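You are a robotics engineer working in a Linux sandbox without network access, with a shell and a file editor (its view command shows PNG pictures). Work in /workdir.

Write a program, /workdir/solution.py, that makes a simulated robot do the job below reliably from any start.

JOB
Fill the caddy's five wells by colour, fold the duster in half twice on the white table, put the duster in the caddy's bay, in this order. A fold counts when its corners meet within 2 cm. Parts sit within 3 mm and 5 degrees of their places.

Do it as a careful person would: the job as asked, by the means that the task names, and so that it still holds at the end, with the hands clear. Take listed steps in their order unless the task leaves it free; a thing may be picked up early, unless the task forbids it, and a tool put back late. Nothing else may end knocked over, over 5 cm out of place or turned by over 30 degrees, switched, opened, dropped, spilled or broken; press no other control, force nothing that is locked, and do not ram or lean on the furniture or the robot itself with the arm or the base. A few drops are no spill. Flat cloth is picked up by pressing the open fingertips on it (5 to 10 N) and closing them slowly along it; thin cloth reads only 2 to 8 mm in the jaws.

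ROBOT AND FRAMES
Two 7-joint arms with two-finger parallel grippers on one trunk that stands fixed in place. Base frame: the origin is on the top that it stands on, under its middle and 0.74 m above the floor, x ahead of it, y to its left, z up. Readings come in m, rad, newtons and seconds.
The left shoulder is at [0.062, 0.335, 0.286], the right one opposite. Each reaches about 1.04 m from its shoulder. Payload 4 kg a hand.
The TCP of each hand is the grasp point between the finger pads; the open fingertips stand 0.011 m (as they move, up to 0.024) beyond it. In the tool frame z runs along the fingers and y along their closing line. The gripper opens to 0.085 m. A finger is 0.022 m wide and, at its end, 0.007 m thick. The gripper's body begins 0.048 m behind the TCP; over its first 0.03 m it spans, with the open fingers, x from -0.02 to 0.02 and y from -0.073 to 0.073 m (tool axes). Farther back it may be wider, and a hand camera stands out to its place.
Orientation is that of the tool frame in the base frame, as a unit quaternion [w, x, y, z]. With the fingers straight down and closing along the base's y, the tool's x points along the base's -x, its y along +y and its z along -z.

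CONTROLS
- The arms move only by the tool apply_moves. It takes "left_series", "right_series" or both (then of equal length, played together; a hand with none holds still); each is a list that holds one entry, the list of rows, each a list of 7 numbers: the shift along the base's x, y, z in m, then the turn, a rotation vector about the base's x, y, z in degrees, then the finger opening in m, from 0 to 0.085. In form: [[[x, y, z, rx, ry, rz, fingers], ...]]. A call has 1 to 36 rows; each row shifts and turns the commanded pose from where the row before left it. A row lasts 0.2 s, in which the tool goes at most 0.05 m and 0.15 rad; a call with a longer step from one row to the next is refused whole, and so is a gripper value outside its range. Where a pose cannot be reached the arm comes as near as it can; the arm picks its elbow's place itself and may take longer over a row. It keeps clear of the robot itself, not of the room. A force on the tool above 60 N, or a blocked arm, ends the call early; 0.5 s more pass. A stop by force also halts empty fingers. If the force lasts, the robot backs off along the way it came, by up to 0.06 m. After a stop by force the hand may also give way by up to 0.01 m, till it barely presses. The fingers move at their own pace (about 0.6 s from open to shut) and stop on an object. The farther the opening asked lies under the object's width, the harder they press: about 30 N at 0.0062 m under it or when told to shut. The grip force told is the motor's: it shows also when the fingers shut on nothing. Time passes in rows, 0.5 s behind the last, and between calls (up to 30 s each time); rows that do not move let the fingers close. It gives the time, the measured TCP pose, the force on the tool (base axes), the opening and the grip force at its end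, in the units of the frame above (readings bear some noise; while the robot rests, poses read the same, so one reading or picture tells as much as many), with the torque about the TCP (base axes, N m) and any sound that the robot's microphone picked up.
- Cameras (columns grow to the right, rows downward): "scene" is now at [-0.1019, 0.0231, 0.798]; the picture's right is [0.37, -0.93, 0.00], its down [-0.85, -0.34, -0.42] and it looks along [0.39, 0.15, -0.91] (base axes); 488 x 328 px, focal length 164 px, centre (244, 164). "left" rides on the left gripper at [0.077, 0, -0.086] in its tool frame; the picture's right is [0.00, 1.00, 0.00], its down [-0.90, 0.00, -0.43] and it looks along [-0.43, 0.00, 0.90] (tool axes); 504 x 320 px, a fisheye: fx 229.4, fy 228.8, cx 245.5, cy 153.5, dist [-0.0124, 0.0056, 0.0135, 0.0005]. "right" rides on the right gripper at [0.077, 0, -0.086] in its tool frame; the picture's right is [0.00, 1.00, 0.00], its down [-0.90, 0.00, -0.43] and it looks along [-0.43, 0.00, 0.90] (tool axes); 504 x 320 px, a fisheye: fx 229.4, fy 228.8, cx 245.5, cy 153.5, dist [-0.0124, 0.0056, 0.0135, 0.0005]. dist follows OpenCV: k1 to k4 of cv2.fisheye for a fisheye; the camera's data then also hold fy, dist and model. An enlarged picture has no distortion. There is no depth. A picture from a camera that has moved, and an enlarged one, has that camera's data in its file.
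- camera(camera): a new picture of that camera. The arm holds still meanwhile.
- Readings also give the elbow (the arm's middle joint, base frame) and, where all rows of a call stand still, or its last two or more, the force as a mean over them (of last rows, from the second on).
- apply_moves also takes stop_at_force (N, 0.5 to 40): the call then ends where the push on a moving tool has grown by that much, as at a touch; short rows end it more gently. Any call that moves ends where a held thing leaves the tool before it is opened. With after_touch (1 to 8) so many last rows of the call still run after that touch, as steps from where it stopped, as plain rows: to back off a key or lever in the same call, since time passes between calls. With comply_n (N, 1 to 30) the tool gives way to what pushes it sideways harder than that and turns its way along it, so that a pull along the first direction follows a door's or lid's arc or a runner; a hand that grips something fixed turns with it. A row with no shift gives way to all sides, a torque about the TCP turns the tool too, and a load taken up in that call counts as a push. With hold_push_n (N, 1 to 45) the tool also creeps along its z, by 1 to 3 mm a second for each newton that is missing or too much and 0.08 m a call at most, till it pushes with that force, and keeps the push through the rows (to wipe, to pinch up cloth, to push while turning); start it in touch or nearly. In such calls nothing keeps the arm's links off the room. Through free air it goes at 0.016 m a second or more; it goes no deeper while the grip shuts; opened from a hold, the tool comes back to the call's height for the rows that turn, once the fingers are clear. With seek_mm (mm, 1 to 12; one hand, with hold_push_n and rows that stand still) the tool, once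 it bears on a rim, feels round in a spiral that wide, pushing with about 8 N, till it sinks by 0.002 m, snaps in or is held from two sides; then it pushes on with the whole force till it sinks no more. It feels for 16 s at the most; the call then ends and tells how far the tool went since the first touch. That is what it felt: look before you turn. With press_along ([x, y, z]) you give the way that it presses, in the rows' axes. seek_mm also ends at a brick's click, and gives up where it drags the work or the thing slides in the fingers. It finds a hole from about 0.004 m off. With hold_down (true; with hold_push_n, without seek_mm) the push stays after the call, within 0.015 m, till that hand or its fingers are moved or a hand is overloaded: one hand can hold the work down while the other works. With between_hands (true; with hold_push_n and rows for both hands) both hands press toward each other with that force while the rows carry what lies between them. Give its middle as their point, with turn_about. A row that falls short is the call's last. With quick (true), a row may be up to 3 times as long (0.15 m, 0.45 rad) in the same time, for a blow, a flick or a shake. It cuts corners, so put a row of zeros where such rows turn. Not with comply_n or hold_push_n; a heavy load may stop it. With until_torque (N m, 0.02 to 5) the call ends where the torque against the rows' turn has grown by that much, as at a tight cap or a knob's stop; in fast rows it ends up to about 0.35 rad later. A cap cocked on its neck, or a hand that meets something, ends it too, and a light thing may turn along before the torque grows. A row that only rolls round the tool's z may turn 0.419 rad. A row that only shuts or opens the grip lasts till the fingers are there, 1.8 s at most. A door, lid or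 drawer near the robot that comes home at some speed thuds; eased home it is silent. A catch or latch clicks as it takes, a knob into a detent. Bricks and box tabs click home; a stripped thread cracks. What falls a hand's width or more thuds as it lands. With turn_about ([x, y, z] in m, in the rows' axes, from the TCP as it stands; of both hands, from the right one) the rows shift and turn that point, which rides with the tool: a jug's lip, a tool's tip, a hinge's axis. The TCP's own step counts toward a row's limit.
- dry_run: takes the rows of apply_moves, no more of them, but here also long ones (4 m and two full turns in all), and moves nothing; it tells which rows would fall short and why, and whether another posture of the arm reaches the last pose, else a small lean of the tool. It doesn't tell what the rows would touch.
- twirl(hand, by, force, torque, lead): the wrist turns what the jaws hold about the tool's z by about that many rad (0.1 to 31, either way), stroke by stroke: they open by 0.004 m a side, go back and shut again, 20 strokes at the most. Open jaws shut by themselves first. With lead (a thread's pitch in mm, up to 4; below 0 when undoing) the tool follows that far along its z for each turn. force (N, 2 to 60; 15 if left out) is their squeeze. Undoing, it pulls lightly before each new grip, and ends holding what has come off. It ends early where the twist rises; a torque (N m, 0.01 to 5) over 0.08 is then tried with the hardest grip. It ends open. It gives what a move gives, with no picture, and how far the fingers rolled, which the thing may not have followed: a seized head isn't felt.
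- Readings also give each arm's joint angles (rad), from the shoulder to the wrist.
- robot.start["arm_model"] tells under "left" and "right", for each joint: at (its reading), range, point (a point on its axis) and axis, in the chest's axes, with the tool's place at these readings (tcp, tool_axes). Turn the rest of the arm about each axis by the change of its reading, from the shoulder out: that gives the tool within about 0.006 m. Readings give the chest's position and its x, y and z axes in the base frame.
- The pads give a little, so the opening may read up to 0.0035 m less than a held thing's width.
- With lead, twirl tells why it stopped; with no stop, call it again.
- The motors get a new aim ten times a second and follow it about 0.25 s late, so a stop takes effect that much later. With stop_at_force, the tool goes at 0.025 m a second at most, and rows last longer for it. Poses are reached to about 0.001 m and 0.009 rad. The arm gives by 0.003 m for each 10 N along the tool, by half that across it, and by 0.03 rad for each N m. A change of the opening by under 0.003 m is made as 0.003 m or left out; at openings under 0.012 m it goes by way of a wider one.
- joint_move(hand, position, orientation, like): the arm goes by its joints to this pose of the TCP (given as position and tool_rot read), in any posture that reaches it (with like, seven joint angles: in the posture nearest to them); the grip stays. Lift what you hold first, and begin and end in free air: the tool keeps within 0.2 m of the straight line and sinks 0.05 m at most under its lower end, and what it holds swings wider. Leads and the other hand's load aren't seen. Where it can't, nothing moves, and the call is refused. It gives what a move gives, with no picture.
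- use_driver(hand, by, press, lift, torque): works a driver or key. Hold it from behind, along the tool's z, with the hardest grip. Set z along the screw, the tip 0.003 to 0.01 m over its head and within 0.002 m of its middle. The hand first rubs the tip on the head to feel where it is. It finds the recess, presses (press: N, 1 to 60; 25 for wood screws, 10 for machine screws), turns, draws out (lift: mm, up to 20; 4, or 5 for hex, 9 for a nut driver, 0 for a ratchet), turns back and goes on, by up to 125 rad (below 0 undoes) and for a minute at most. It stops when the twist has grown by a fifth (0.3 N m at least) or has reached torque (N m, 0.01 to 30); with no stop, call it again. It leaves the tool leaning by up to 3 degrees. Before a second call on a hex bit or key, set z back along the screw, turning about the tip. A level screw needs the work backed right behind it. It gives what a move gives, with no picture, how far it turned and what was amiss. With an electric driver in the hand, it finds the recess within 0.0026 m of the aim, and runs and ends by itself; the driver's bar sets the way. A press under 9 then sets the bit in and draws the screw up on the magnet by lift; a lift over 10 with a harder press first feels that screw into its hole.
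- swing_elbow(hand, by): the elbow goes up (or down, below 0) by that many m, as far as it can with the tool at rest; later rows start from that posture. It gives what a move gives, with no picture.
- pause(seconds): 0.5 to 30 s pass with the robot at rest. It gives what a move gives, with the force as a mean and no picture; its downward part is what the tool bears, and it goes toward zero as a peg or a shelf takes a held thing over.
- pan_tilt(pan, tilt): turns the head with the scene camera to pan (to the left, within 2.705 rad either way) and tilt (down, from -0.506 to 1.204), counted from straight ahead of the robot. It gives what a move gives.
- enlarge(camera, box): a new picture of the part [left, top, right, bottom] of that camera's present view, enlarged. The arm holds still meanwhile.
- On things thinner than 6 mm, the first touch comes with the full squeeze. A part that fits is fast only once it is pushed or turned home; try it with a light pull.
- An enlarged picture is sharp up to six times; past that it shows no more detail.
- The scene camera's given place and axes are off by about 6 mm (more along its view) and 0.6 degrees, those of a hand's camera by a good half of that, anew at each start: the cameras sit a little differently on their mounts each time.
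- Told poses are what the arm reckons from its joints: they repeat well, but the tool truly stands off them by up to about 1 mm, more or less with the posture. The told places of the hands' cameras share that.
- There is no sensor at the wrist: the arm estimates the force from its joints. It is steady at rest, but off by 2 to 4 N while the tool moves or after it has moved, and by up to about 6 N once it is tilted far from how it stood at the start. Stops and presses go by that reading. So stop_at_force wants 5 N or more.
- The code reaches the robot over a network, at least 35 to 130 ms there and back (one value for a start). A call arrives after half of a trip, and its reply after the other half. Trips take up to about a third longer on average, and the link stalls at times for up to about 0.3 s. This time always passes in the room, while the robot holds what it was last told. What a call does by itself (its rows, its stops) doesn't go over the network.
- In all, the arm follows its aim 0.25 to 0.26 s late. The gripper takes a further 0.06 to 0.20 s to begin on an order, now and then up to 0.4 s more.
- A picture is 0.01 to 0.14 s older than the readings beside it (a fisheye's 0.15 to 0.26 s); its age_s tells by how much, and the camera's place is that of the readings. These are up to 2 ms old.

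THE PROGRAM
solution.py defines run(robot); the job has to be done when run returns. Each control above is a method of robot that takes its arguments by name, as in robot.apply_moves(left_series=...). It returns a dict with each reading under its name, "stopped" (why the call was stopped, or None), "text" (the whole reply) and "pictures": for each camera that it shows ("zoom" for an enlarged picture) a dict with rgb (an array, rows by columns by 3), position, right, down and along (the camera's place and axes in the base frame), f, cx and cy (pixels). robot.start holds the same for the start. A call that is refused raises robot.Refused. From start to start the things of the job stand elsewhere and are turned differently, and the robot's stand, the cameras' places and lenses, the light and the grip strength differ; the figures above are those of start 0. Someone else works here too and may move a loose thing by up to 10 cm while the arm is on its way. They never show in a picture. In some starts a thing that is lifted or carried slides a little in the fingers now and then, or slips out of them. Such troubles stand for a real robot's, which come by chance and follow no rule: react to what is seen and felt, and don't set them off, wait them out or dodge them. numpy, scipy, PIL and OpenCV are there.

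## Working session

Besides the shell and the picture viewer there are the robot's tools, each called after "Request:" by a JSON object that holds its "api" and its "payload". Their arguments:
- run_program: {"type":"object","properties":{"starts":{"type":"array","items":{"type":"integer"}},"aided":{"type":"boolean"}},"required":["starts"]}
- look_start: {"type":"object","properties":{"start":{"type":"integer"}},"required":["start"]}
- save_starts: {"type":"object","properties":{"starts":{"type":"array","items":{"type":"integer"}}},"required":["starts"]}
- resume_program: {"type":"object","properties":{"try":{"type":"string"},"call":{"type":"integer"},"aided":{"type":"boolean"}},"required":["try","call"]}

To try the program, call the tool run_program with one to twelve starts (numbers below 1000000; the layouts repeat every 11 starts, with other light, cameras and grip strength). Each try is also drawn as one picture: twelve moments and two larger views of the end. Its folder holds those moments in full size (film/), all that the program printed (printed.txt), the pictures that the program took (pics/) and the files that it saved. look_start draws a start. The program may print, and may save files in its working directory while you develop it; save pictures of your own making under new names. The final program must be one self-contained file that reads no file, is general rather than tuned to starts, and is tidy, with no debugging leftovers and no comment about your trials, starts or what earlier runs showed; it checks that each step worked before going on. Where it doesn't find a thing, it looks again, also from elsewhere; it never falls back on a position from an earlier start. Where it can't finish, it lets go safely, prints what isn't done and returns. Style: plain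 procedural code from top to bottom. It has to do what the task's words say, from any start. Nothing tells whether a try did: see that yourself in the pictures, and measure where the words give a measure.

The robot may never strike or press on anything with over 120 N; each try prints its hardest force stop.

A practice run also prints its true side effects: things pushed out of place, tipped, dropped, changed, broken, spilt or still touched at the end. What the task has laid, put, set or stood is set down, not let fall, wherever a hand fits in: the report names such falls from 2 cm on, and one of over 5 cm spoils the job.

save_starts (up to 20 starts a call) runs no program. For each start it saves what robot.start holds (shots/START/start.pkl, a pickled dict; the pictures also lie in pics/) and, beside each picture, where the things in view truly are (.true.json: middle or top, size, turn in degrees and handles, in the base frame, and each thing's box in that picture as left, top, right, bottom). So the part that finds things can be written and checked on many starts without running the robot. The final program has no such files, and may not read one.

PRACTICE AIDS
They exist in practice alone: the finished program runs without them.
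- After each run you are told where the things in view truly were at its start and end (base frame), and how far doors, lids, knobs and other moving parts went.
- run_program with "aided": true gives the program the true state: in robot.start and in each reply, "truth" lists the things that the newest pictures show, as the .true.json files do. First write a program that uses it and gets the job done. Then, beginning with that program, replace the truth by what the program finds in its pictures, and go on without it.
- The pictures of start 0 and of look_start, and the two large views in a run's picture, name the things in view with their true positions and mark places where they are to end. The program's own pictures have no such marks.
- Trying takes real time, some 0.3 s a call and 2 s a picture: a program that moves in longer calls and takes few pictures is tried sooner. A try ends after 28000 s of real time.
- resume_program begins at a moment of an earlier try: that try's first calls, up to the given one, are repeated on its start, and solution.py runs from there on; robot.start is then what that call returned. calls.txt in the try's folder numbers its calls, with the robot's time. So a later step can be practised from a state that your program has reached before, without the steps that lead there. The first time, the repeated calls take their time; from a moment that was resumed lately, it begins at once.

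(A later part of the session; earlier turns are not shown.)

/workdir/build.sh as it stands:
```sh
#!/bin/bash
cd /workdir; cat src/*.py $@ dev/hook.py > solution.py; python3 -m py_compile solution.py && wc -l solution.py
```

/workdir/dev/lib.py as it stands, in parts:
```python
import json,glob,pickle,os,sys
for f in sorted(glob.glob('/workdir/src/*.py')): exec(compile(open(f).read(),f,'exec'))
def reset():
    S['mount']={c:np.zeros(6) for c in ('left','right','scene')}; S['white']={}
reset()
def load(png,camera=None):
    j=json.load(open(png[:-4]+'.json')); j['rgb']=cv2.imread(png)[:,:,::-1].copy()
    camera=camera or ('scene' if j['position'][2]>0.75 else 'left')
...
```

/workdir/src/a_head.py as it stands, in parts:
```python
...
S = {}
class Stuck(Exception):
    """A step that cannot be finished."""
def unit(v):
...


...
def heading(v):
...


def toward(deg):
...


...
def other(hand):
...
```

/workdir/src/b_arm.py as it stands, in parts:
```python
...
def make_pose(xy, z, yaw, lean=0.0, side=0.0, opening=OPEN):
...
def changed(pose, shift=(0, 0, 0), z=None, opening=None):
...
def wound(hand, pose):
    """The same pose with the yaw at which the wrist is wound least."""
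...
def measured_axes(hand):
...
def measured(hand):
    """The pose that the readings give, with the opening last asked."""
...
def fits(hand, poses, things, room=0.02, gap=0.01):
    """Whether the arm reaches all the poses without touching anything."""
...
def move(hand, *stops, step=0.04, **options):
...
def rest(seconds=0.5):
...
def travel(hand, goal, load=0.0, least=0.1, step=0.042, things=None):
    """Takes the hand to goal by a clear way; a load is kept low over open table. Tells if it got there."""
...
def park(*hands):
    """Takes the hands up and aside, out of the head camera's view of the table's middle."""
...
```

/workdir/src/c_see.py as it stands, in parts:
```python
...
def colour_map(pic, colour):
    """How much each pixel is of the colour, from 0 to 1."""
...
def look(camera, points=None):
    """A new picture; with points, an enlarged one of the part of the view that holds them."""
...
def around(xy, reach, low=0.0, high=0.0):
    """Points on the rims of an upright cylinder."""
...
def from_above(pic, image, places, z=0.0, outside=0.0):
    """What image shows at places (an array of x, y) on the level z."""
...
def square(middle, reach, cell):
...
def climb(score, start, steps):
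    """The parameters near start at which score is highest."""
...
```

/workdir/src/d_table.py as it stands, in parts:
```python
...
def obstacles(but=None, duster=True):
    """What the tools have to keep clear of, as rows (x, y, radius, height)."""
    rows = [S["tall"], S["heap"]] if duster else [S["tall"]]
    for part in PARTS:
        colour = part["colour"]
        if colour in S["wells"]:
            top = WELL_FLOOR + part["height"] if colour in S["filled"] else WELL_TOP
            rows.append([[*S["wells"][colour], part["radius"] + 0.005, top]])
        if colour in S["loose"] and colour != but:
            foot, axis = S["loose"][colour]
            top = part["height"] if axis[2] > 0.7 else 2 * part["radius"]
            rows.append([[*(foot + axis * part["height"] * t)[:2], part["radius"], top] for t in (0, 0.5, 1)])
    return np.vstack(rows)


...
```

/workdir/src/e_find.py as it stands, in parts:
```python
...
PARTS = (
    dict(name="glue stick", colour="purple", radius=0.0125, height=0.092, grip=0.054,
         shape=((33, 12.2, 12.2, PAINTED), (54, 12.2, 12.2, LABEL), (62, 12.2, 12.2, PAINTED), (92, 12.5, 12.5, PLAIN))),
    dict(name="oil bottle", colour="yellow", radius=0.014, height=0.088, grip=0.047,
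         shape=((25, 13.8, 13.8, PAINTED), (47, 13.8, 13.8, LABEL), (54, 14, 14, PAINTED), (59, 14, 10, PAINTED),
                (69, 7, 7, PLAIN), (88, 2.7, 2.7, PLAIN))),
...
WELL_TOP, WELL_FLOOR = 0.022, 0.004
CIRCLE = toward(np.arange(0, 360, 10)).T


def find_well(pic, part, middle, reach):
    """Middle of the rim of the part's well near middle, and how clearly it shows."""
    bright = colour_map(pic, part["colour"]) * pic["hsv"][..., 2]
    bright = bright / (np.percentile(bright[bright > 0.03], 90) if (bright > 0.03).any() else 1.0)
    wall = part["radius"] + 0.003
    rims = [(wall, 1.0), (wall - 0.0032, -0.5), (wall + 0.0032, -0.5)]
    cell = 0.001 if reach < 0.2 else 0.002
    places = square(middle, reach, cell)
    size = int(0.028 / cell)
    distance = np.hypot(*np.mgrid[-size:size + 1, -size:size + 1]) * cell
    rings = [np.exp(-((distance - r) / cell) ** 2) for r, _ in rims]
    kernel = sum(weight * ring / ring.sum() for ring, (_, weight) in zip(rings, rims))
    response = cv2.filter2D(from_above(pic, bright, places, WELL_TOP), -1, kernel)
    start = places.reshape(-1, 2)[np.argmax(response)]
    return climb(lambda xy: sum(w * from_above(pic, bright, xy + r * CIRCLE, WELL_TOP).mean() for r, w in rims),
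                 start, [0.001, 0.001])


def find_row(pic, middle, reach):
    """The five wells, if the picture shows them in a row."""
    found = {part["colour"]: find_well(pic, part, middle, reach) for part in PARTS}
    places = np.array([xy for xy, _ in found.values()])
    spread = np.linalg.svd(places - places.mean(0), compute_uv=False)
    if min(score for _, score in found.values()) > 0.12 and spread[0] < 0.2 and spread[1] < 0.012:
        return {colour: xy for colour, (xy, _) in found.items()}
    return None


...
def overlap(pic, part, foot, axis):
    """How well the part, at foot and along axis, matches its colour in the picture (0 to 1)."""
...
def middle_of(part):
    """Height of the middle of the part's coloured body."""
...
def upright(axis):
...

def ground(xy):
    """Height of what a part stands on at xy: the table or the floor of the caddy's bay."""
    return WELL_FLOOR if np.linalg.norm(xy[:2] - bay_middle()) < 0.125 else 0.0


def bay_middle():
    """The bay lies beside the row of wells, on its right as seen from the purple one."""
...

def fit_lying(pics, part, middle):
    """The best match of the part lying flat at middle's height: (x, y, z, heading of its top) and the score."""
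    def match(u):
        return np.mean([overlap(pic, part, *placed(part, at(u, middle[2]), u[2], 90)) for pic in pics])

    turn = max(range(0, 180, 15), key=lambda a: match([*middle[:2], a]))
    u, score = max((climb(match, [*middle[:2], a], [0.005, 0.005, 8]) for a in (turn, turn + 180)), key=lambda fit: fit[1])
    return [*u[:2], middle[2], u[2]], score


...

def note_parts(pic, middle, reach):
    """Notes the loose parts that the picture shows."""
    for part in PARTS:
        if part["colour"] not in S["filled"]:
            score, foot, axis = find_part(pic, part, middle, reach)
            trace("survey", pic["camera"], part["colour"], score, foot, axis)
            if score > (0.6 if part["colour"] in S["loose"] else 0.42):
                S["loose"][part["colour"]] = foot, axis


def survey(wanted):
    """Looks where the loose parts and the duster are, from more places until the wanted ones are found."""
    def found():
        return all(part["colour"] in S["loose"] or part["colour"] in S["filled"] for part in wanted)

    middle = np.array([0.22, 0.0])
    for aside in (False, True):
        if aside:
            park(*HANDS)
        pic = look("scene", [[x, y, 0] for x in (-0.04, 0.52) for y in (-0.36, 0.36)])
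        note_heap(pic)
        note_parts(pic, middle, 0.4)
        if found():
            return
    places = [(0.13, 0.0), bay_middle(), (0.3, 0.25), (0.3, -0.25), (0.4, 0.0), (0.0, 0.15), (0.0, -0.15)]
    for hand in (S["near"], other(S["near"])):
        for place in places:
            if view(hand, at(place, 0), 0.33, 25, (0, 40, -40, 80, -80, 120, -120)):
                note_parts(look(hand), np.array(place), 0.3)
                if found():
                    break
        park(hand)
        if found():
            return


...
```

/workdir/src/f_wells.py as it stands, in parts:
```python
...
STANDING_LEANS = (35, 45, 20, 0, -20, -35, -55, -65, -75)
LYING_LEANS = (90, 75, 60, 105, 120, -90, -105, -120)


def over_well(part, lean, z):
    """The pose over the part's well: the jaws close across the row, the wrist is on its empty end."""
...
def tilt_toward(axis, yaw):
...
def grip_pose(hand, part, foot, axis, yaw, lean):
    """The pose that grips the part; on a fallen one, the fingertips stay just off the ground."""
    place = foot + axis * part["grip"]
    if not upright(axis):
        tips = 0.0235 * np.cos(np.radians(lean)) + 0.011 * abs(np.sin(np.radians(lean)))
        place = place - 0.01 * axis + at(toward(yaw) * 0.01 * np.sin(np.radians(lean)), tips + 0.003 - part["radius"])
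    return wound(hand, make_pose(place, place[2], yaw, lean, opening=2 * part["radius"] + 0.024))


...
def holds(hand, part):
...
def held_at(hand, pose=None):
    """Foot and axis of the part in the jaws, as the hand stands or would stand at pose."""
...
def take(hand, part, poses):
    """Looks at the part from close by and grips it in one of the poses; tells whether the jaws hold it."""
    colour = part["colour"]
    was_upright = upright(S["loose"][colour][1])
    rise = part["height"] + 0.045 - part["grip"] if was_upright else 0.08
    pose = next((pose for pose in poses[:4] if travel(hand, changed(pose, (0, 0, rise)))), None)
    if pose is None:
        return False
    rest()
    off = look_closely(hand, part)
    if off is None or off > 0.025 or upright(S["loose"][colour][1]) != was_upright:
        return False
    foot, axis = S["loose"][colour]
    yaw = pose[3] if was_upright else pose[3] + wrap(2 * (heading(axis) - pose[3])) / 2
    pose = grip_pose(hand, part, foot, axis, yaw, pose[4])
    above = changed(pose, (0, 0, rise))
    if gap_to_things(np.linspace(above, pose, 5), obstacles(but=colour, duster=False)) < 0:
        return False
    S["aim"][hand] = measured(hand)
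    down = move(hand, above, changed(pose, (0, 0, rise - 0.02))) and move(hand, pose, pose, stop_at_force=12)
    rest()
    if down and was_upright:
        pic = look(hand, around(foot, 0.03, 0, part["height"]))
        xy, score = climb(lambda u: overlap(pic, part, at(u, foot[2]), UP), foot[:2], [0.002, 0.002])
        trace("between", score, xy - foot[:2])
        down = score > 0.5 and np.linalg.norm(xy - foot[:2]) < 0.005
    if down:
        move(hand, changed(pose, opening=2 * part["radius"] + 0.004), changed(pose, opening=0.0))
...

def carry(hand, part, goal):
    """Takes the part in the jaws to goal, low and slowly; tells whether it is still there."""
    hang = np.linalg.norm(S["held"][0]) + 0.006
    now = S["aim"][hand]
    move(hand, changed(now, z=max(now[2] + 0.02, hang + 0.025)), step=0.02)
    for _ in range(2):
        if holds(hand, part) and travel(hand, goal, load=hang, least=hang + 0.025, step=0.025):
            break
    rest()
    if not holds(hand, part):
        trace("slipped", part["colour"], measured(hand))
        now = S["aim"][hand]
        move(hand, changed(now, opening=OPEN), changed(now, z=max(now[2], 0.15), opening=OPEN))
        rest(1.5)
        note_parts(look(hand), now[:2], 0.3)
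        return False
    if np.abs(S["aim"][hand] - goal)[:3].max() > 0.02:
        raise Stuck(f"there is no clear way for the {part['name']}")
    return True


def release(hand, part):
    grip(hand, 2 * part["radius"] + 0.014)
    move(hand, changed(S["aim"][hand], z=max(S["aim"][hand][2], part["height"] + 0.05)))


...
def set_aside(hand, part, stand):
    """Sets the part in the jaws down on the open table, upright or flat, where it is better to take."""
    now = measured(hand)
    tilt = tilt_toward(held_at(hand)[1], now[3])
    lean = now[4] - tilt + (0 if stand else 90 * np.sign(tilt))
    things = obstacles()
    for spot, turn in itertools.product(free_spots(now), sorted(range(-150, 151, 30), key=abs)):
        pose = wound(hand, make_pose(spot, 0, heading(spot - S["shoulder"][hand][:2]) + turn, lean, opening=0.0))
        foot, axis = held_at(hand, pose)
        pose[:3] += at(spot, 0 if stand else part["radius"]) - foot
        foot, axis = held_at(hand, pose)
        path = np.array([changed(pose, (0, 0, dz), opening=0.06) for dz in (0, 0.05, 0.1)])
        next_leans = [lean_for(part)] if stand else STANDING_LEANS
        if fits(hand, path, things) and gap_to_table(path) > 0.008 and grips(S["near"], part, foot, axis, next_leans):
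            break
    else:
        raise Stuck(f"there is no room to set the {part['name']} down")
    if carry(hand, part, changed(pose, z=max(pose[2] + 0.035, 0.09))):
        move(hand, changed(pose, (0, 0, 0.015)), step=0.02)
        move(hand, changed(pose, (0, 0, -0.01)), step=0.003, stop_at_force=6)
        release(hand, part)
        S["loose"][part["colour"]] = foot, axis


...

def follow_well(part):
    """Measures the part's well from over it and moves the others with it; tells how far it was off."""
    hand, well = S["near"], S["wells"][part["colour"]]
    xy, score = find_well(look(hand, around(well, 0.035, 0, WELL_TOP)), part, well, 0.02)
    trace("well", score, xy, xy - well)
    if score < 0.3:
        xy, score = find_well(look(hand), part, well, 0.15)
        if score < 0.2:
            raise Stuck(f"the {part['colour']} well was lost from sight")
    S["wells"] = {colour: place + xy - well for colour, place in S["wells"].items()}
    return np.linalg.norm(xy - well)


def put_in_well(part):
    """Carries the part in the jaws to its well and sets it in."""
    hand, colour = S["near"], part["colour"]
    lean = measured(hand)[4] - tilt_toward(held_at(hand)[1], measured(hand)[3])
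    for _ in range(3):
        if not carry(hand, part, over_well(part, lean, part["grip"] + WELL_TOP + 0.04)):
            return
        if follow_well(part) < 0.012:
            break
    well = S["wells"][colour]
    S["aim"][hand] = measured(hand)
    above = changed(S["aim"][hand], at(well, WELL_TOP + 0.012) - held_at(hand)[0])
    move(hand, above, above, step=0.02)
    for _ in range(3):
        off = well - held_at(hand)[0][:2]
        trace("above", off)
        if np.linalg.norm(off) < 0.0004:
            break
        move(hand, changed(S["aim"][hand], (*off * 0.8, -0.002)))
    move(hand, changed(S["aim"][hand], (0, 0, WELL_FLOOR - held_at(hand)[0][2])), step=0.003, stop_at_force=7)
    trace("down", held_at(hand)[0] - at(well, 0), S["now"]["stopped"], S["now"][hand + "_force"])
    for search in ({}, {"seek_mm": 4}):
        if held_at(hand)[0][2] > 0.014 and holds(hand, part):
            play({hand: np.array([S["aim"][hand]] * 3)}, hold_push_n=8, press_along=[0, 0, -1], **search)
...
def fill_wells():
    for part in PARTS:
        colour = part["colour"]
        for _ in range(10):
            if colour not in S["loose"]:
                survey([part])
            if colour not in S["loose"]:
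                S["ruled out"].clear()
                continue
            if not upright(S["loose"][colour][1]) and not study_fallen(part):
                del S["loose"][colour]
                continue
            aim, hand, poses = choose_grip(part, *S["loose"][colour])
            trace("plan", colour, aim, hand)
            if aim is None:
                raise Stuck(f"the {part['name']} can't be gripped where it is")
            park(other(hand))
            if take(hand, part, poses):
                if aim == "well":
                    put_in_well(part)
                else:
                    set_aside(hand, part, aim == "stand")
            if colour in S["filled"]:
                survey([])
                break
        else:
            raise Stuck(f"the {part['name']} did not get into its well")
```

```bash
cd /workdir; for s in 2 8 10 4 7; do echo == $s; grep -E "leaflet|table|slipped|NOTE|REFUSED|DRY|fallen|push |blocked" runs/010_start$s/log.txt | cut -c1-200; done; echo; grep -vE "survey|landmark|above" runs/010_start6/log.txt | cut -c1-190 | sed -n 7,50p; echo; grep -vE "survey|landmark|above|between|grip " runs/010_start9/log.txt | cut -c1-150 | sed -n 7,50p
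```

```text
== 2
[9 20s] leaflet [  0.39  -0.34 188.  ] 0.8662 [  0.4236  -0.3585 192.0116] 0.4236
[9 20s] table 0.6225 True
[56 75s] leaflet [  0.39  -0.34 188.  ] 0.8899 [  0.4137  -0.3488 190.0609] 0.4169
[56 75s] table 0.605 True
[92 124s] fallen purple ([np.float64(0.2484160852797541), np.float64(-0.3922369078597804), np.float64(0.0125), np.float64(70.55394005504391), 90], np.float64(0.9984392809867859)) [np.float64(0.2484160
== 8
[9 14s] leaflet [  0.37  -0.43 188.  ] 0.8625 [  0.3937  -0.4459 187.8166] 0.4174
[9 14s] table 0.605 True
[45 52s] leaflet [  0.37  -0.43 188.  ] 0.8893 [  0.3971  -0.4487 189.704 ] 0.4203
[45 52s] table 0.605 True
== 10
[9 19s] leaflet [  0.37  -0.46 188.  ] 0.8282 [  0.3935  -0.4682 190.925 ] 0.4082
[9 19s] table 0.605 True
[47 56s] leaflet [  0.37  -0.46 188.  ] 0.893 [  0.3876  -0.4686 190.6463] 0.4144
[47 56s] table 0.605 True
== 4
[9 19s] leaflet [-0.07  0.38 -8.  ] 0.6754 [-0.096   0.4014 -0.031 ] 0.3435
[9 19s] table 0.49 False
[46 54s] leaflet [-0.07  0.38  0.  ] 0.6325 [-0.0876  0.3965  1.3695] 0.3251
[46 54s] table 0.4875 False
== 7
[9 20s] leaflet [-0.13  0.26  0.  ] 0.7075 [-0.1496  0.2698 -0.5899] 0.3781
[9 20s] table 0.4325 False
[44 55s] leaflet [-0.13  0.26  0.  ] 0.7301 [-0.1429  0.2675 -1.1498] 0.3795
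[44 55s] table 0.44 False
[154 199s] fallen blue ([np.float64(0.16977774354479727), np.float64(-0.11491958236897788), np.float64(0.0185), np.float64(206.4013890913513), 90], np.float64(1.0072634506225586)) [np.float64(0.169777

[44 55s] leaflet [-0.09  0.38  0.  ] 0.6176 [-0.1197  0.3714  6.374 ] 0.3345
[44 55s] table 0.435 False
[44 55s] plan purple well left
[50 68s] close purple 0.952 [ 0.1898 -0.1891  0.    ] [0. 0. 1.]
[54 73s] between 0.9384 [ 0.0003 -0.0001]
[56 76s] grip True 0.0247 [-0.0002 -0.      0.0002]
[61 85s] well 0.8243 [0.1331 0.4427] [-0.0017  0.0051]
[65 90s] down [ 0.     -0.0013  0.0072] stopped in row 9 (left hand): the force on the tool changed by as much as was asked; the commanded pose now lies on the row's line, as far along as th
[69 94s] seated 0.0003 0.0651
[79 102s] fallen purple ([np.float64(0.12825188237577057), np.float64(0.39669181643343016), np.float64(0.0125), np.float64(100.14370574396354), 90], np.float64(0.6967703986167908)) [  0.1329
[79 102s] plan purple stand left
[83 106s] close purple 0.9044 [0.1329 0.3707 0.0115] [0.0032 0.9395 0.3426]
[88 114s] grip True 0.0245 [-0.0004 -0.0003  0.0003]
[91 119s] STOP apply_moves stopped in row 19 (left hand): the held thing left the tool; the commanded pose is now the measured one
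[92 120s] slipped purple [ 0.2654  0.4372  0.087  -8.4671 15.5532 -0.1146  0.    ]
[105 131s] fallen purple ([np.float64(0.21532908688305233), np.float64(0.6226592563823634), np.float64(0.0165), np.float64(-2.818660562739454), 90], np.float64(0.9770645785331726)) [np.float
[105 131s] plan purple stand left
[109 137s] close purple 0.9144 [0.1836 0.6241 0.0165] [ 0.9988 -0.0493  0.    ]
[114 149s] grip True 0.0271 [ 0.0001  0.0002 -0.0001]
[116 151s] slipped purple [ 0.2335  0.6214  0.0825 -2.5125 34.8112  0.4134  0.    ]
[129 162s] fallen purple ([np.float64(0.21360012636605885), np.float64(0.6206038374136604), np.float64(0.0165), np.float64(-3.407178023655449), 90], np.float64(0.9745927143096924)) [np.float
[129 162s] plan purple stand left
[133 167s] close purple 0.9144 [0.1816 0.6225 0.0165] [ 0.9982 -0.0606  0.    ]
[138 179s] grip True 0.0271 [-0.0004  0.0002  0.0003]
[140 182s] slipped purple [ 0.2305  0.6194  0.082  -3.3662 35.066   0.3791  0.    ]
[153 193s] fallen purple ([np.float64(0.2093339898498881), np.float64(0.6215281964649259), np.float64(0.0165), np.float64(-4.581516538224978), 90], np.float64(0.9568195033073426)) [np.float6
[153 193s] plan purple stand left
[157 198s] close purple 0.8639 [0.1773 0.6241 0.0165] [ 0.9971 -0.0766  0.    ]
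[162 210s] grip True 0.0271 [-0.0001 -0.0001 -0.0005]
[164 212s] slipped purple [ 0.2267  0.6199  0.0816 -4.2981 34.5992  0.4624  0.    ]
[177 224s] fallen purple ([np.float64(0.20197075894159797), np.float64(0.6107772854142283), np.float64(0.0165), np.float64(-3.6213490892330085), 90], np.float64(0.9741701173782349)) [np.floa
[177 224s] plan purple stand left
[181 229s] close purple 0.9339 [0.1702 0.6126 0.0165] [ 0.9981 -0.0614  0.    ]
[184 234s] grip False 0.0492 [0.0001 0.0002 0.0106]
[196 242s] fallen purple ([np.float64(0.2021283006004639), np.float64(0.6122677191435324), np.float64(0.0165), np.float64(-3.710501143859796), 90], np.float64(0.9786638307571411)) [np.float6
[196 242s] plan purple stand left
[200 247s] close purple 0.936 [0.1701 0.6144 0.0165] [ 0.9978 -0.0662  0.    ]
[203 253s] grip False 0.0492 [0.0003 0.0001 0.0063]
[215 261s] fallen purple ([np.float64(0.2019692875227959), np.float64(0.6131228556903306), np.float64(0.0165), np.float64(-3.88224183098078), 90], np.float64(0.9769565153121949)) [np.float64
[215 261s] plan purple stand left
[219 266s] close purple 0.9362 [0.1703 0.6153 0.0165] [ 0.9977 -0.0679  0.    ]
[222 272s] grip False 0.0492 [-0.0004 -0.0007  0.0067]
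[234 280s] fallen purple ([np.float64(0.20194062514891845), np.float64(0.6131358565856693), np.float64(0.0165), np.float64(-3.93578480539888), 90], np.float64(0.9795218992233277)) [np.float6
[234 280s] plan purple stand left

[46 48s] leaflet [-0.01  0.56  0.  ] 0.461 [ 0.0017  0.5734 -8.6985] 0.1878
[46 48s] table 0.49 False
[46 48s] plan purple well left
[52 59s] close purple 0.9285 [0.4081 0.0045 0.    ] [0. 0. 1.]
[61 72s] STOP apply_moves stopped in row 14 (left hand): the held thing left the tool; the commanded pose is now the measured one
[62 73s] slipped purple [ 0.4015  0.3113  0.1047  9.3515 11.9772  0.0581  0.    ]
[75 84s] fallen purple ([np.float64(0.3992635841313228), np.float64(0.29744938938684723), np.float64(0.0125), np.float64(110.38188440948177), 90], np.
[75 84s] plan purple stand left
[79 88s] close purple 0.9582 [0.4102 0.2685 0.0125] [-0.3495  0.9369  0.    ]
[93 115s] plan purple well left
[97 120s] close purple 0.9154 [0.3626 0.1195 0.    ] [0. 0. 1.]
[108 136s] well 0.0191 [0.18   0.5525] [-0.0058  0.0161]
[114 139s] well 0.5539 [0.18   0.5602] [0.0005 0.0005]
[116 141s] down [-0.      0.0003  0.035 ] stopped in row 2 (left hand): the force on the tool changed by as much as was asked; the commanded pose now 
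[117 143s] push {} [ 0.     -0.0001  0.0349] t joints allow a turn about the tool's z of: [5.061, -4.189]
chest position: [-0.0, -0.0001, 0.2858]
chest axes: [[1.0, 0.0, 0.0], [0.0, 1.0, 0.0001], [0.0, -0.0001, 1.0]]
head pan, tilt: [0.0, 1.199]
[118 159s] push {'seek_mm': 4} [ 0.0003 -0.0006  0.0349]  tool went since the first touch: [0.0001, -0.0007, -0.0001]
chest position: [-0.0, -0.0001, 0.2858]
chest axes: [[1.0, 0.0, 0.0], [0.0, 1.0, 0.0001], [0.0, -0.0001, 1.0]]
head pan, tilt: [0.0, 1.199]
[126 172s] plan purple well left
[130 174s] close purple 0.9286 [0.1594 0.1589 0.    ] [0. 0. 1.]
[141 191s] well 0.0441 [0.1793 0.5549] [-0.0007 -0.0053]
[147 194s] well 0.0341 [0.1778 0.5211] [-0.0012 -0.0048]
[153 197s] well 0.0456 [0.1792 0.4874] [ 0.0001 -0.0049]
[156 204s] NOTE ['left hand out of reach, approached as far as the arm can: row 4 (row 4: joint 4 at its end (1 is at the shoulder); short by 0.004 m 
[156 204s] down [0.0014 0.0009 0.0251] None [0.2, -0.7, 1.0]
[157 205s] push {} [0.0017 0.0015 0.0215] 39]
left joints allow a turn about the tool's z of: [5.585, -1.222]
chest position: [-0.0, -0.0001, 0.2858]
chest axes: [[1.0, 0.0, 0.0], [0.0, 1.0, 0.0], [0.0, 0.0, 1.0]]
head pan, tilt: [0.0, 1.199]
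[158 218s] NOTE ['left hand out of reach, approached as far as the arm can: row 3 (row 3: joint 4 at its end (1 is at the shoulder); short by 0.0 m an
[158 218s] push {'seek_mm': 4} [0.0032 0.0025 0.0177] 39]
left joints allow a turn about the tool's z of: [5.411, -0.698]
chest position: [-0.0, -0.0001, 0.2858]
chest axes: [[1.0, 0.0, 0.0], [0.0, 1.0, 0.0], [0.0, 0.0, 1.0]]
head pan, tilt: [0.0, 1.199]
[166 231s] plan purple well left
[170 233s] close purple 0.9487 [0.1582 0.1595 0.    ] [0. 0. 1.]
[181 250s] well 0.819 [0.2294 0.4202] [0.0049 0.0214]
[186 253s] well 0.6495 [0.2291 0.4204] [-0.0002  0.0002]
```

View /workdir/runs/010_start9/film.png

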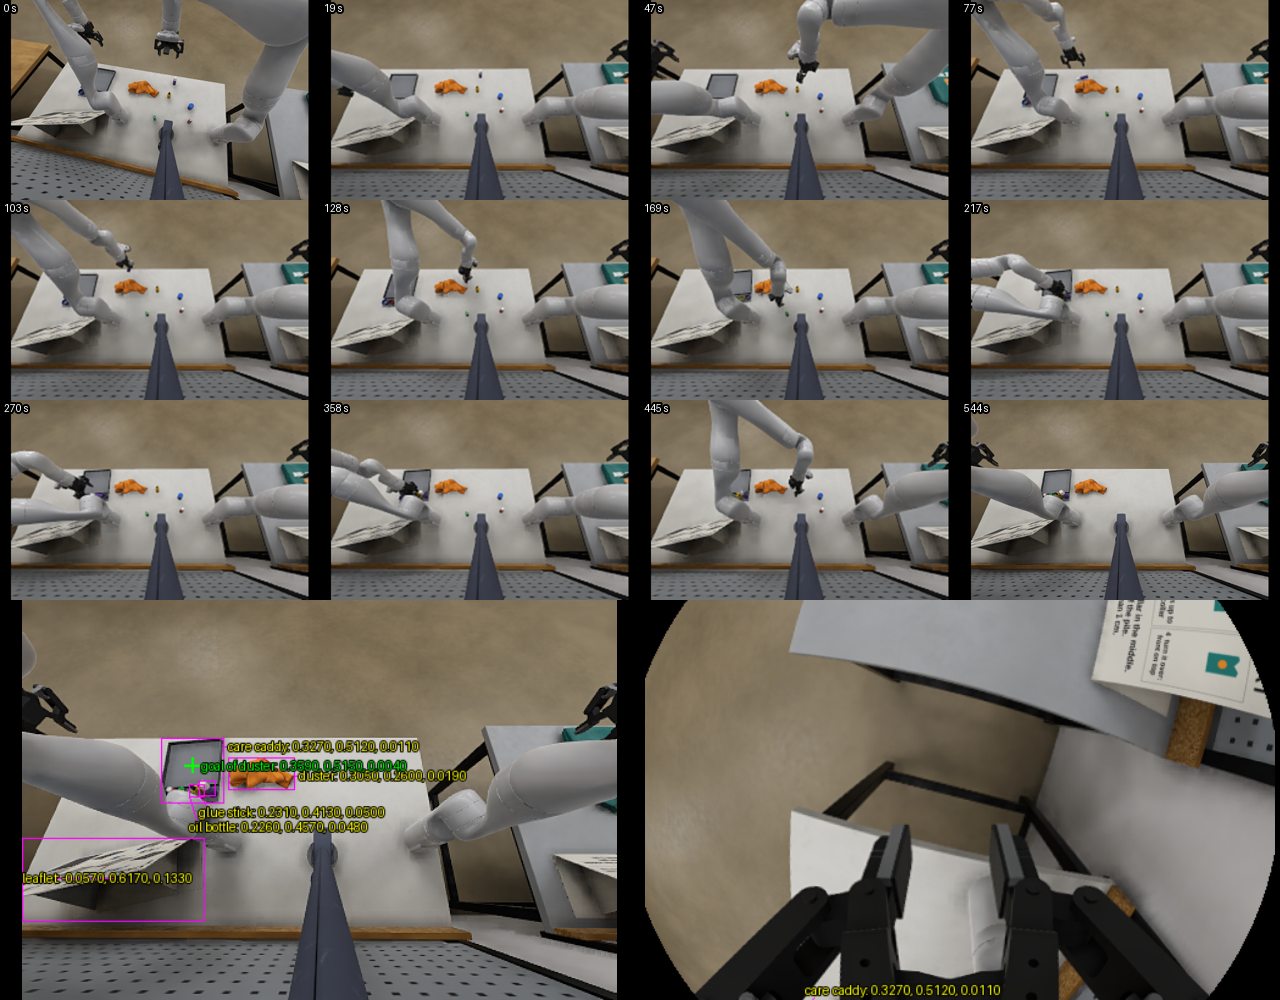

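```bash
cd /workdir && cat > dev/tp.py <<'E'
import sys,json,glob
# usage: tp.py run name calls... : prints the truth of the thing and the picture files at those calls
r=sys.argv[1]; name=sys.argv[2]; lo,hi=map(int,sys.argv[3:5])
L=[json.loads(l) for l in open(f'runs/{r}/truth.jsonl')]
F=sorted(glob.glob(f'runs/{r}/pics/*.png'))
F=F[len(F)-len(L):]
for l,f in zip(L,F):
    if lo<=l['n']<=hi:
        print(l['n'],f.split('/')[-1],[{k:v for k,v in t.items() if k in('centre','tilt','yaw','own_corners','lies_open')} for t in l['truth'] if t['name'] in name.split(',')])
E
python3 dev/tp.py 010_start6 "glue stick,care caddy" 50 70; python3 dev/tp.py 010_start9 "glue stick,care caddy" 97 142;  python3 dev/tp.py 010_start2 "glue stick,care caddy" 60 84; grep -vE "survey|landmark" runs/010_start2/log.txt | cut -c1-150 | sed -n 9,20p
```

```text
50 059_zoom.png [{'centre': [0.192, -0.19, 0.046], 'yaw': -105.0, 'tilt': 0}]
54 064_zoom.png [{'centre': [0.192, -0.19, 0.046], 'yaw': -105.0, 'tilt': 0}]
61 072_zoom.png [{'centre': [0.134, 0.427, 0.064], 'yaw': 55.0, 'tilt': 19}, {'centre': [0.24, 0.529, 0.011], 'yaw': 89.0, 'tilt': 0}]
69 081_zoom.png [{'centre': [0.134, 0.414, 0.027], 'yaw': 31.0, 'tilt': 70}, {'centre': [0.24, 0.536, 0.011], 'yaw': 87.0, 'tilt': 0}]
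97 115_zoom.png [{'centre': [0.362, 0.121, 0.046], 'yaw': -167.0, 'tilt': 0}]
101 120_zoom.png [{'centre': [0.362, 0.121, 0.046], 'yaw': -167.0, 'tilt': 0}]
108 129_zoom.png [{'centre': [0.186, 0.536, 0.077], 'yaw': -34.0, 'tilt': 1}, {'centre': [0.289, 0.642, 0.011], 'yaw': 87.0, 'tilt': 0}]
109 130_left.png [{'centre': [0.186, 0.536, 0.077], 'yaw': -34.0, 'tilt': 1}, {'centre': [0.289, 0.642, 0.011], 'yaw': 87.0, 'tilt': 0}]
114 135_zoom.png [{'centre': [0.179, 0.559, 0.077], 'yaw': -34.0, 'tilt': 1}, {'centre': [0.289, 0.642, 0.011], 'yaw': 87.0, 'tilt': 0}]
130 154_zoom.png [{'centre': [0.159, 0.161, 0.046], 'yaw': 177.0, 'tilt': 0}, {'centre': [0.318, 0.499, 0.011], 'yaw': 97.0, 'tilt': 0}]
134 159_zoom.png [{'centre': [0.159, 0.161, 0.046], 'yaw': 177.0, 'tilt': 0}, {'centre': [0.318, 0.499, 0.011], 'yaw': 97.0, 'tilt': 0}]
141 167_zoom.png [{'centre': [0.18, 0.558, 0.108], 'yaw': -33.0, 'tilt': 0}, {'centre': [0.318, 0.499, 0.011], 'yaw': 97.0, 'tilt': 0}]
142 168_left.png [{'centre': [0.18, 0.558, 0.108], 'yaw': -33.0, 'tilt': 0}, {'centre': [0.318, 0.499, 0.011], 'yaw': 97.0, 'tilt': 0}]
62 074_zoom.png [{'centre': [0.101, 0.189, 0.046], 'yaw': -61.0, 'tilt': 0}]
66 079_zoom.png [{'centre': [0.101, 0.189, 0.046], 'yaw': -61.0, 'tilt': 0}]
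73 088_zoom.png [{'centre': [0.213, -0.468, 0.077], 'yaw': -76.0, 'tilt': 5}, {'centre': [0.11, -0.575, 0.011], 'yaw': -90.0, 'tilt': 0}]
82 098_zoom.png [{'centre': [0.254, -0.378, 0.013], 'yaw': 161.0, 'tilt': 90}, {'centre': [0.11, -0.575, 0.011], 'yaw': -90.0, 'tilt': 0}]
[56 75s] plan purple well right
[62 88s] close purple 0.9043 [0.1012 0.1897 0.    ] [0. 0. 1.]
[66 94s] between 0.9397 [-0.0001 -0.0002]
[68 96s] grip True 0.0249 [ 0.0008 -0.0001  0.0003]
[73 106s] well 0.7897 [ 0.2144 -0.4874] [-0.0003 -0.0001]
[74 107s] STOP apply_moves stopped in row 3 (right hand): the held thing left the tool; the commanded pose is now the measured one
[74 107s] above [-0.0001 -0.0008]
[75 108s] above [-0.0007  0.0001]
[76 109s] above [0.0005 0.0001]
[78 112s] down [0.0002 0.0008 0.0034] None [2.2, 1.3, 1.5]
[82 115s] seated 0.279 0.1157
[92 124s] fallen purple ([np.float64(0.2484160852797541), np.float64(-0.3922369078597804), np.float64(0.0125), np.float64(70.55394005504391), 90], np.
```

```bash
cd /workdir && grep -vE "survey|landmark|above" runs/010_start7/log.txt | cut -c1-150 | sed -n '/plan blue/,$p' | head -12; python3 dev/tp.py 010_start7 "grease pot" 128 156; grep -E "landmark|mount" runs/010_start7/log.txt | cut -c1-100 | head -18
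```

```text
[154 199s] plan blue stand left
[158 205s] close blue 0.9776 [ 0.1917 -0.1037  0.0185] [-0.8946 -0.4469  0.    ]
[163 212s] grip True 0.0364 [-0.0001  0.0002 -0.0003]
[171 224s] plan blue well left
[175 228s] close blue 0.9498 [ 0.1589 -0.1207  0.    ] [0. 0. 1.]
[179 232s] between 0.9247 [0.0002 0.0001]
[181 234s] grip True 0.036 [ 0.0004 -0.0002  0.0005]
[187 247s] well 0.6373 [0.1345 0.6075] [-0.0005  0.0002]
[189 251s] down [-0.0001  0.0005  0.0043] None [-1.4, 1.0, 4.1]
[193 254s] seated 0.8643 0.6941
[196 256s] END wall 222.5569 cpu 4.6689
130 151_zoom.png [{'centre': [0.17, -0.114, 0.018], 'yaw': -64.0, 'tilt': 89}]
137 159_zoom.png [{'centre': [0.17, -0.114, 0.018], 'yaw': -64.0, 'tilt': 89}]
143 165_zoom.png [{'centre': [0.17, -0.114, 0.018], 'yaw': -64.0, 'tilt': 89}]
144 166_zoom.png [{'centre': [0.17, -0.114, 0.018], 'yaw': -64.0, 'tilt': 89}]
148 171_left.png [{'centre': [0.17, -0.114, 0.018], 'yaw': -64.0, 'tilt': 89}]
149 172_zoom.png [{'centre': [0.17, -0.114, 0.018], 'yaw': -64.0, 'tilt': 89}]
153 176_left.png [{'centre': [0.17, -0.114, 0.018], 'yaw': -64.0, 'tilt': 89}]
154 177_zoom.png [{'centre': [0.17, -0.114, 0.018], 'yaw': -64.0, 'tilt': 89}]
[27 42s] landmark left purple 0.0 None
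[28 42s] landmark left yellow 0.8629 [ 0.2752 -0.0426  0.    ]
[29 42s] landmark left green 0.9607 [ 0.1191 -0.146   0.    ]
[30 42s] landmark left red 0.9493 [ 0.344  -0.0314  0.    ]
[31 42s] landmark left blue 0.9859 [ 0.2427 -0.1072  0.    ]
[34 49s] landmark scene yellow 0.8797 [ 0.2703 -0.0375  0.    ]
[35 49s] landmark scene green 0.9401 [ 0.1151 -0.1423  0.    ]
[36 49s] landmark scene red 0.9519 [ 0.3383 -0.0256  0.    ]
[37 49s] landmark scene blue 0.9343 [ 0.238 -0.102  0.   ]
[37 49s] mount scene [ 0.0008 -0.0011  0.0009 -0.0046 -0.0044 -0.0069]
[41 55s] landmark right yellow 0.8747 [ 0.2757 -0.0411  0.    ]
[42 55s] landmark right green 0.9662 [ 0.1189 -0.1437  0.    ]
[43 55s] landmark right red 0.8518 [ 0.3444 -0.0301  0.    ]
[44 55s] landmark right blue 0.9783 [ 0.2428 -0.1053  0.    ]
[44 55s] mount right [ 0.0005  0.001   0.0006  0.0008 -0.0019  0.003 ]
```

```bash
cd /workdir && cat > dev/moves.py <<'E'
import sys,json
import numpy as np
for r in sys.argv[1:]:
    last={}
    for l in map(json.loads,open(f'runs/{r}/truth.jsonl')):
        for t in l['truth']:
            if 'centre' not in t or t['name']=='duster': continue
            c=np.array(t['centre']); o=last.get(t['name'])
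            if o and np.linalg.norm(c-o[1])>0.006 and c[2]<0.048 and not (o[1][2]>0.052) and (abs(c[1])<0.4 or t['name'] in('care caddy','leaflet')): print(r,t['name'],'calls',o[0],l['n'],o[1],c,t.get('tilt'))
            last[t['name']]=(l['n'],c)
E
python3 dev/moves.py 010_start7 010_start4 010_start10 010_start8 009_start0 009_start1 009_start3 009_start5; grep -vE "above" runs/010_start7/log.txt | cut -c1-110 | awk -F'[[ ]' '$2>=44 && $2<=131' | grep -E "plan|close|wide|survey scene blue|STOP"
```

```text
010_start7 grease pot calls 96 100 [ 0.243 -0.106  0.025] [ 0.156 -0.128  0.025] 0
010_start7 grease pot calls 100 104 [ 0.156 -0.128  0.025] [ 0.17  -0.114  0.018] 89
010_start7 grease pot calls 158 175 [ 0.17  -0.114  0.018] [ 0.159 -0.119  0.025] 0
010_start8 oil bottle calls 80 94 [ 0.038 -0.105  0.044] [0.16  0.001 0.044] 0
009_start0 paste bottle calls 171 189 [0.228 0.572 0.016] [0.348 0.087 0.012] 90
009_start0 paste bottle calls 203 220 [0.348 0.087 0.012] [0.32  0.039 0.035] 0
009_start0 grease pot calls 248 257 [ 0.155 -0.233  0.025] [ 0.329 -0.02   0.025] 0
009_start5 paste bottle calls 99 108 [ 0.291 -0.051  0.035] [0.362 0.199 0.035] 0
[44 55s] plan purple well left
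[50 67s] close purple 0.961 [ 0.2632 -0.2186  0.    ] [0. 0. 1.]
[71 94s] survey scene blue 0.9238 [ 0.2436 -0.1073  0.    ] [0. 0. 1.]
[71 94s] plan yellow well left
[75 99s] close yellow 0.9382 [ 0.2749 -0.0438  0.    ] [0. 0. 1.]
[96 125s] survey scene blue 0.9244 [ 0.2435 -0.107   0.    ] [0. 0. 1.]
[96 125s] plan green well left
[100 132s] close green 0.9706 [ 0.1191 -0.1466  0.    ] [0. 0. 1.]
[122 158s] survey scene blue 0.8748 [ 0.1919 -0.1026  0.0185] [-0.8859 -0.4639  0.    ]
[122 158s] plan red well left
[126 164s] close red 0.9651 [ 0.343  -0.0323  0.    ] [0. 0. 1.]
```

```bash
cd /workdir && python3 - <<'E'
def sub(f,a,b,c=1):
    s=open(f).read(); assert a in s,(f,a); open(f,'w').write(s.replace(a,b,c))
def between(f,a,b,new):
    s=open(f).read(); i=s.index(a); j=s.index(b,i); open(f,'w').write(s[:i]+new+s[j:])
f='src/e_find.py'
between(f,'def find_well(','def find_row(','''def rim_likeness(pic, part, places):
    """For a square of places, how much the picture looks like the rim of the part's well round each."""
    bright = colour_map(pic, part["colour"]) * pic["hsv"][..., 2]
    bright = bright / (np.percentile(bright[bright > 0.03], 90) if (bright > 0.03).any() else 1.0)
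    cell = places[1, 0, 0] - places[0, 0, 0]
    size = int(0.028 / cell)
    distance = np.hypot(*np.mgrid[-size:size + 1, -size:size + 1]) * cell
    rings = [np.exp(-((distance - part["radius"] - 0.003 - off) / max(cell, 0.0008)) ** 2) for off in (0, -0.0032, 0.0032)]
    kernel = sum(weight * ring / ring.sum() for ring, weight in zip(rings, (1, -0.5, -0.5)))
    return cv2.filter2D(from_above(pic, bright, places, WELL_TOP), -1, kernel)


def find_well(pic, part, middle, reach):
    """Middle of the rim of the part's well near middle, and how clearly it shows."""
    for half, cell in ((reach, 0.001 if reach < 0.2 else 0.002), (0.003, 0.00025)):
        places = square(middle, half + 0.028, cell)
        near = np.abs(places - middle).max(2) <= half
        likeness = np.where(near, rim_likeness(pic, part, places), -1)
        middle = places.reshape(-1, 2)[np.argmax(likeness)]
    return middle, likeness.max()


def refind_wells(pic):
    """Finds the row of wells again, shifted and turned as a whole; tells whether it showed."""
    middle = np.mean(list(S["wells"].values()), axis=0)
    places = square(middle, 0.24, 0.002)
    maps = {part["colour"]: np.clip(rim_likeness(pic, part, places), 0, 0.4) for part in PARTS}
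    best = (0.0, None)
    for turn in np.arange(-30, 30.1, 1.0):
        turning = np.array([toward(turn), toward(turn + 90)])
        arms = {colour: (xy - middle) @ turning for colour, xy in S["wells"].items()}
        total = sum(ndimage.shift(maps[colour], -arm / 0.002, order=1) for colour, arm in arms.items())
        if total.max() > best[0]:
            best = total.max(), {colour: places.reshape(-1, 2)[np.argmax(total)] + arm for colour, arm in arms.items()}
    trace("refind", best)
    if best[0] > 0.5:
        S["wells"] = best[1]
    return best[0] > 0.5


''')
between(f,'def ground(','def fit_lying(','''def bay_frame():
    """The bay's middle and its axes: along the row of wells, and away from it to the right."""
    first, last = S["wells"]["purple"], S["wells"]["blue"]
    along = unit(last - first)
    axes = np.array([along, [along[1], -along[0]]])
    return first + [0.088, 0.138] @ axes, axes


def bay_walls():
    middle, axes = bay_frame()
    steps = np.linspace(-1, 1, 27)
    spots = np.array([spot for t in steps for spot in ((t, -1), (t, 1), (-1, t), (1, t))]) * (BAY / 2 + 0.0025)
    return [[*xy, 0.003, WELL_TOP] for xy in middle + spots @ axes]


def ground(xy):
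    """Height of what a part stands on at xy: the table or the floor of the caddy's bay."""
    middle, axes = bay_frame()
    return WELL_FLOOR if np.all(np.abs(axes @ (xy[:2] - middle)) < BAY / 2) else 0.0


''')
sub(f,'CIRCLE = toward','BAY = np.array([0.206, 0.2])\nCIRCLE = toward')
sub(f,'bay_middle(), (0.3','bay_frame()[0], (0.3')
sub('src/d_table.py','''    for part in PARTS:
        colour = part["colour"]
        if colour in S["wells"]''','''    if S["wells"]:
        rows.append(bay_walls())
    for part in PARTS:
        colour = part["colour"]
        if colour in S["wells"]''')
f='src/f_wells.py'
sub(f,'''    return wound(hand, make_pose(place, place[2], yaw, lean, opening=2 * part["radius"] + 0.024))''','''    opening = 2 * part["radius"] + (0.024 if upright(axis) else 0.016)
    return wound(hand, make_pose(place, place[2], yaw, lean, opening=opening))''')
sub(f,'''    rise = part["height"] + 0.045 - part["grip"] if was_upright else 0.08
    pose = next((pose for pose in poses[:4] if travel(hand, changed(pose, (0, 0, rise)))), None)
    if pose is None:
        return False
    rest()
''','''    pose = next((pose for pose in poses[:4] if travel(hand, changed(pose, z=HOVER), least=HOVER)), None)
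    if pose is None:
        return False
    rest()
    note_parts(look(hand), pose, 0.25, but=colour)
''')
sub(f,'above = changed(pose, (0, 0, rise))','above = changed(pose, z=HOVER)')
sub(f,'move(hand, above, changed(pose, (0, 0, rise - 0.02)))','move(hand, above, changed(pose, z=part["height"] + 0.03))')
sub(f,'LYING_LEANS = ','HOVER = 0.13\nLYING_LEANS = ')
sub(f,'''HOVER = 0.13
LYING_LEANS = (90, 75, 60, 105, 120, -90, -105, -120)
''','''LYING_LEANS = (90, 75, 60, 105, 120, -90, -105, -120)
HOVER = 0.13  # at this height the fingertips pass over every part
''')
between(f,'def carry(','def release(','''def lowest_hang(part):
    """How far under the TCP the part's foot may slide before the jaws lose it."""
    return max(top for top, radius, _, _ in part["shape"] if radius > 850 * part["radius"]) / 1000 + 0.005


def lost(hand, part):
    """Tells whether the part has left the jaws, and if so looks where it has come to rest."""
    if holds(hand, part):
        return False
    trace("slipped", part["colour"], measured(hand))
    now = S["aim"][hand]
    move(hand, changed(now, opening=0.06), changed(now, z=max(now[2], 0.16), opening=0.06))
    rest(1.5)
    note_parts(look(hand), now, 0.3)
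    return True


def refit_held(hand, part):
    """Measures how the part has slid and turned in the jaws; tells whether it still sits well."""
    foot, axis = held_at(hand)
    now, axes = measured(hand), measured_axes(hand)
    pic = look(hand, np.concatenate([around(p, 0.03, p[2], p[2]) for p in (foot - 0.04 * axis, foot + part["height"] * axis)]))

    def moved(u):
        turn = Rotation.from_rotvec(axes[:, 1] * np.radians(u[1])).as_matrix()
        return now[:3] + turn @ (foot - axis * u[0] - now[:3]), turn @ axis

    def match(u):
        return overlap(pic, part, *moved(u)) - 0.002 * abs(u[1])

    start = max(itertools.product(np.arange(0, 0.045, 0.005), range(-30, 31, 10)), key=match)
    u, score = climb(match, start, [0.002, 3])
    trace("held", u, score, match([0, 0]))
    slid_only = abs(u[1]) < 4
    foot, axis = moved([u[0], 0] if slid_only else u)
    S["held"] = axes.T @ (foot - now[:3]), axes.T @ axis
    return slid_only and u[0] < 0.016


def carry(hand, part, goal):
    """Takes the part in the jaws to goal, low and slowly; tells whether it is still there."""
    hang, now = lowest_hang(part), S["aim"][hand]
    move(hand, changed(now, z=max(now[2] + 0.02, hang + 0.012)), step=0.02)
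    for _ in range(2):
        if holds(hand, part) and travel(hand, goal, load=hang, least=hang + 0.012, step=0.025):
            break
    rest()
    if lost(hand, part):
        return False
    if np.abs(S["aim"][hand] - goal)[:3].max() > 0.02:
        raise Stuck(f"there is no clear way for the {part['name']}")
    return True


def draw_from_wall(part):
    """Rolls a part that lies against the bay's wall away from it, between open fingers just over the wall."""
    hand = S["near"]
    foot, axis = S["loose"][part["colour"]]
    middle, inward = foot + axis * middle_of(part), toward(heading(axis) + 90)
    inward = inward * np.sign(inward @ (bay_frame()[0] - middle[:2]))
    for lean, turn in itertools.product((0, 15, -15, 30, -30), (0, 180)):
        pose = grip_pose(hand, part, foot, axis, heading(axis) + turn, lean)
        pose[2] += WELL_TOP - WELL_FLOOR - 0.0015
        path = np.array([changed(pose, z=HOVER), pose, changed(pose, inward * 0.05)])
        if fits(hand, path, S["tall"]) and travel(hand, path[0], least=HOVER):
            if move(hand, changed(pose, (0, 0, 0.02))) and move(hand, pose, stop_at_force=8):
                move(hand, path[2], step=0.004, stop_at_force=15)
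            rest(1.0)
            move(hand, changed(S["aim"][hand], z=HOVER))
            return True
    return False


''')
sub(f,'''    if carry(hand, part, changed(pose, z=max(pose[2] + 0.035, 0.09))):
        move(hand, changed(pose, (0, 0, 0.015)), step=0.02)
        move(hand, changed(pose, (0, 0, -0.01)), step=0.003, stop_at_force=6)
''','''    if carry(hand, part, changed(pose, z=max(pose[2] + 0.03, lowest_hang(part) + 0.015))):
        refit_held(hand, part)
        pose[4] -= np.clip(tilt_toward(held_at(hand)[1], pose[3]), -25, 25) if stand else 0
        foot, axis = held_at(hand, pose)
        pose[2] += (0 if stand else part["radius"]) - foot[2]
        foot, axis = held_at(hand, pose)
        move(hand, changed(pose, z=max(pose[2] + 0.012, S["aim"][hand][2])), changed(pose, (0, 0, 0.012)), step=0.02)
        move(hand, changed(pose, (0, 0, -0.01)), step=0.003, stop_at_force=6)
''')
between(f,'def follow_well(','def put_in_well(','''def follow_well(part):
    """Measures the part's well from over it and moves the others with it; tells whether it was where expected."""
    hand, well = S["near"], S["wells"][part["colour"]]
    xy, score = find_well(look(hand, around(well, 0.035, 0, WELL_TOP)), part, well, 0.012)
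    trace("well", score, xy, xy - well)
    if score > 0.25:
        S["wells"] = {colour: place + xy - well for colour, place in S["wells"].items()}
        return True
    move(hand, changed(S["aim"][hand], z=0.22), step=0.025)
    rest()
    refind_wells(look(hand))
    return False


''')
between(f,'''    for _ in range(3):
        if not carry(hand, part, over_well''','    well = S["wells"][colour]\n    S["aim"]','''    for _ in range(3):
        if not carry(hand, part, over_well(part, lean, lowest_hang(part) + WELL_TOP + 0.025)):
            return
        ready = follow_well(part)
        if ready:
            break
    if not (refit_held(hand, part) and ready):
        set_aside(hand, part, True)
        return
''')
sub(f,'''    move(hand, above, above, step=0.02)
''','''    move(hand, above, above, step=0.02)
    if lost(hand, part):
        return
''')
sub(f,'''            if aim is None:
                raise Stuck(f"the {part['name']} can't be gripped where it is")
            park(other(hand))
            if take(''','''            if aim is None:
                if ground(S["loose"][colour][0]) == 0 or not draw_from_wall(part):
                    raise Stuck(f"the {part['name']} can't be gripped where it is")
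                continue
            park(other(hand))
            if take(''')
f='src/e_find.py'
sub(f,'def note_parts(pic, middle, reach):','def note_parts(pic, middle, reach, but=None):')
sub(f,'''        if part["colour"] not in S["filled"]:
            score, foot''','''        if part["colour"] not in S["filled"] and part["colour"] != but:
            score, foot''')
sub('src/f_wells.py','if ground(S["loose"][colour][0]) == 0 or not draw_from_wall(part):','if not draw_from_wall(part):')
sub('src/f_wells.py','''    inward = inward * np.sign(inward @ (bay_frame()[0] - middle[:2]))
''','''    inward = inward * np.sign(inward @ (bay_frame()[0] - middle[:2])) * (1 if ground(middle) else -1)
''')
sub('src/f_wells.py','pose[2] += WELL_TOP - WELL_FLOOR - 0.0015','pose[2] += WELL_TOP - ground(middle) - 0.0015')
sub('src/f_wells.py','''lies against the bay's wall away''','''lies against a wall of the caddy away''')
E
cat > /tmp/a.py <<'E'
exec(open('/workdir/dev/lib.py').read())
import time
np.set_printoptions(precision=4,suppress=True,linewidth=200)
trace=lambda *a: print(*a)
r='runs/010_start9';S.update(pickle.load(open(r+'/end.pkl','rb')))
S['wells']={p['colour']:np.array([0.1857,0.625+d]) for p,d in zip(PARTS,(-0.088,-0.045,-0.0035,0.0365,0.082))}
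for f in ('130_left','168_left'):
    t=time.time();refind_wells(load(f'{r}/pics/{f}.png','left'));print(time.time()-t)
r='runs/010_start2';S.update(pickle.load(open(r+'/end.pkl','rb')))
t=time.time();print(find_well(load(f'{r}/pics/088_zoom.png','right'),PARTS[0],np.array([0.214,-0.487]),0.012),time.time()-t)
E
python3 /tmp/a.py; ./build.sh
```

```text
refind (np.float32(0.79139), {'purple': array([0.1793, 0.5591]), 'yellow': array([0.1815, 0.6021]), 'green': array([0.1837, 0.6435]), 'red': array([0.1858, 0.6834]), 'blue': array([0.1882, 0.7289])})
0.25827455520629883
refind (np.float32(0.74381936), {'purple': array([0.224 , 0.3996]), 'yellow': array([0.2187, 0.4423]), 'green': array([0.2137, 0.4835]), 'red': array([0.2088, 0.5232]), 'blue': array([0.2033, 0.5684])})
0.2604198455810547
(array([ 0.2145, -0.4872]), np.float32(0.7025751)) 0.045372724533081055
1390 solution.py
```

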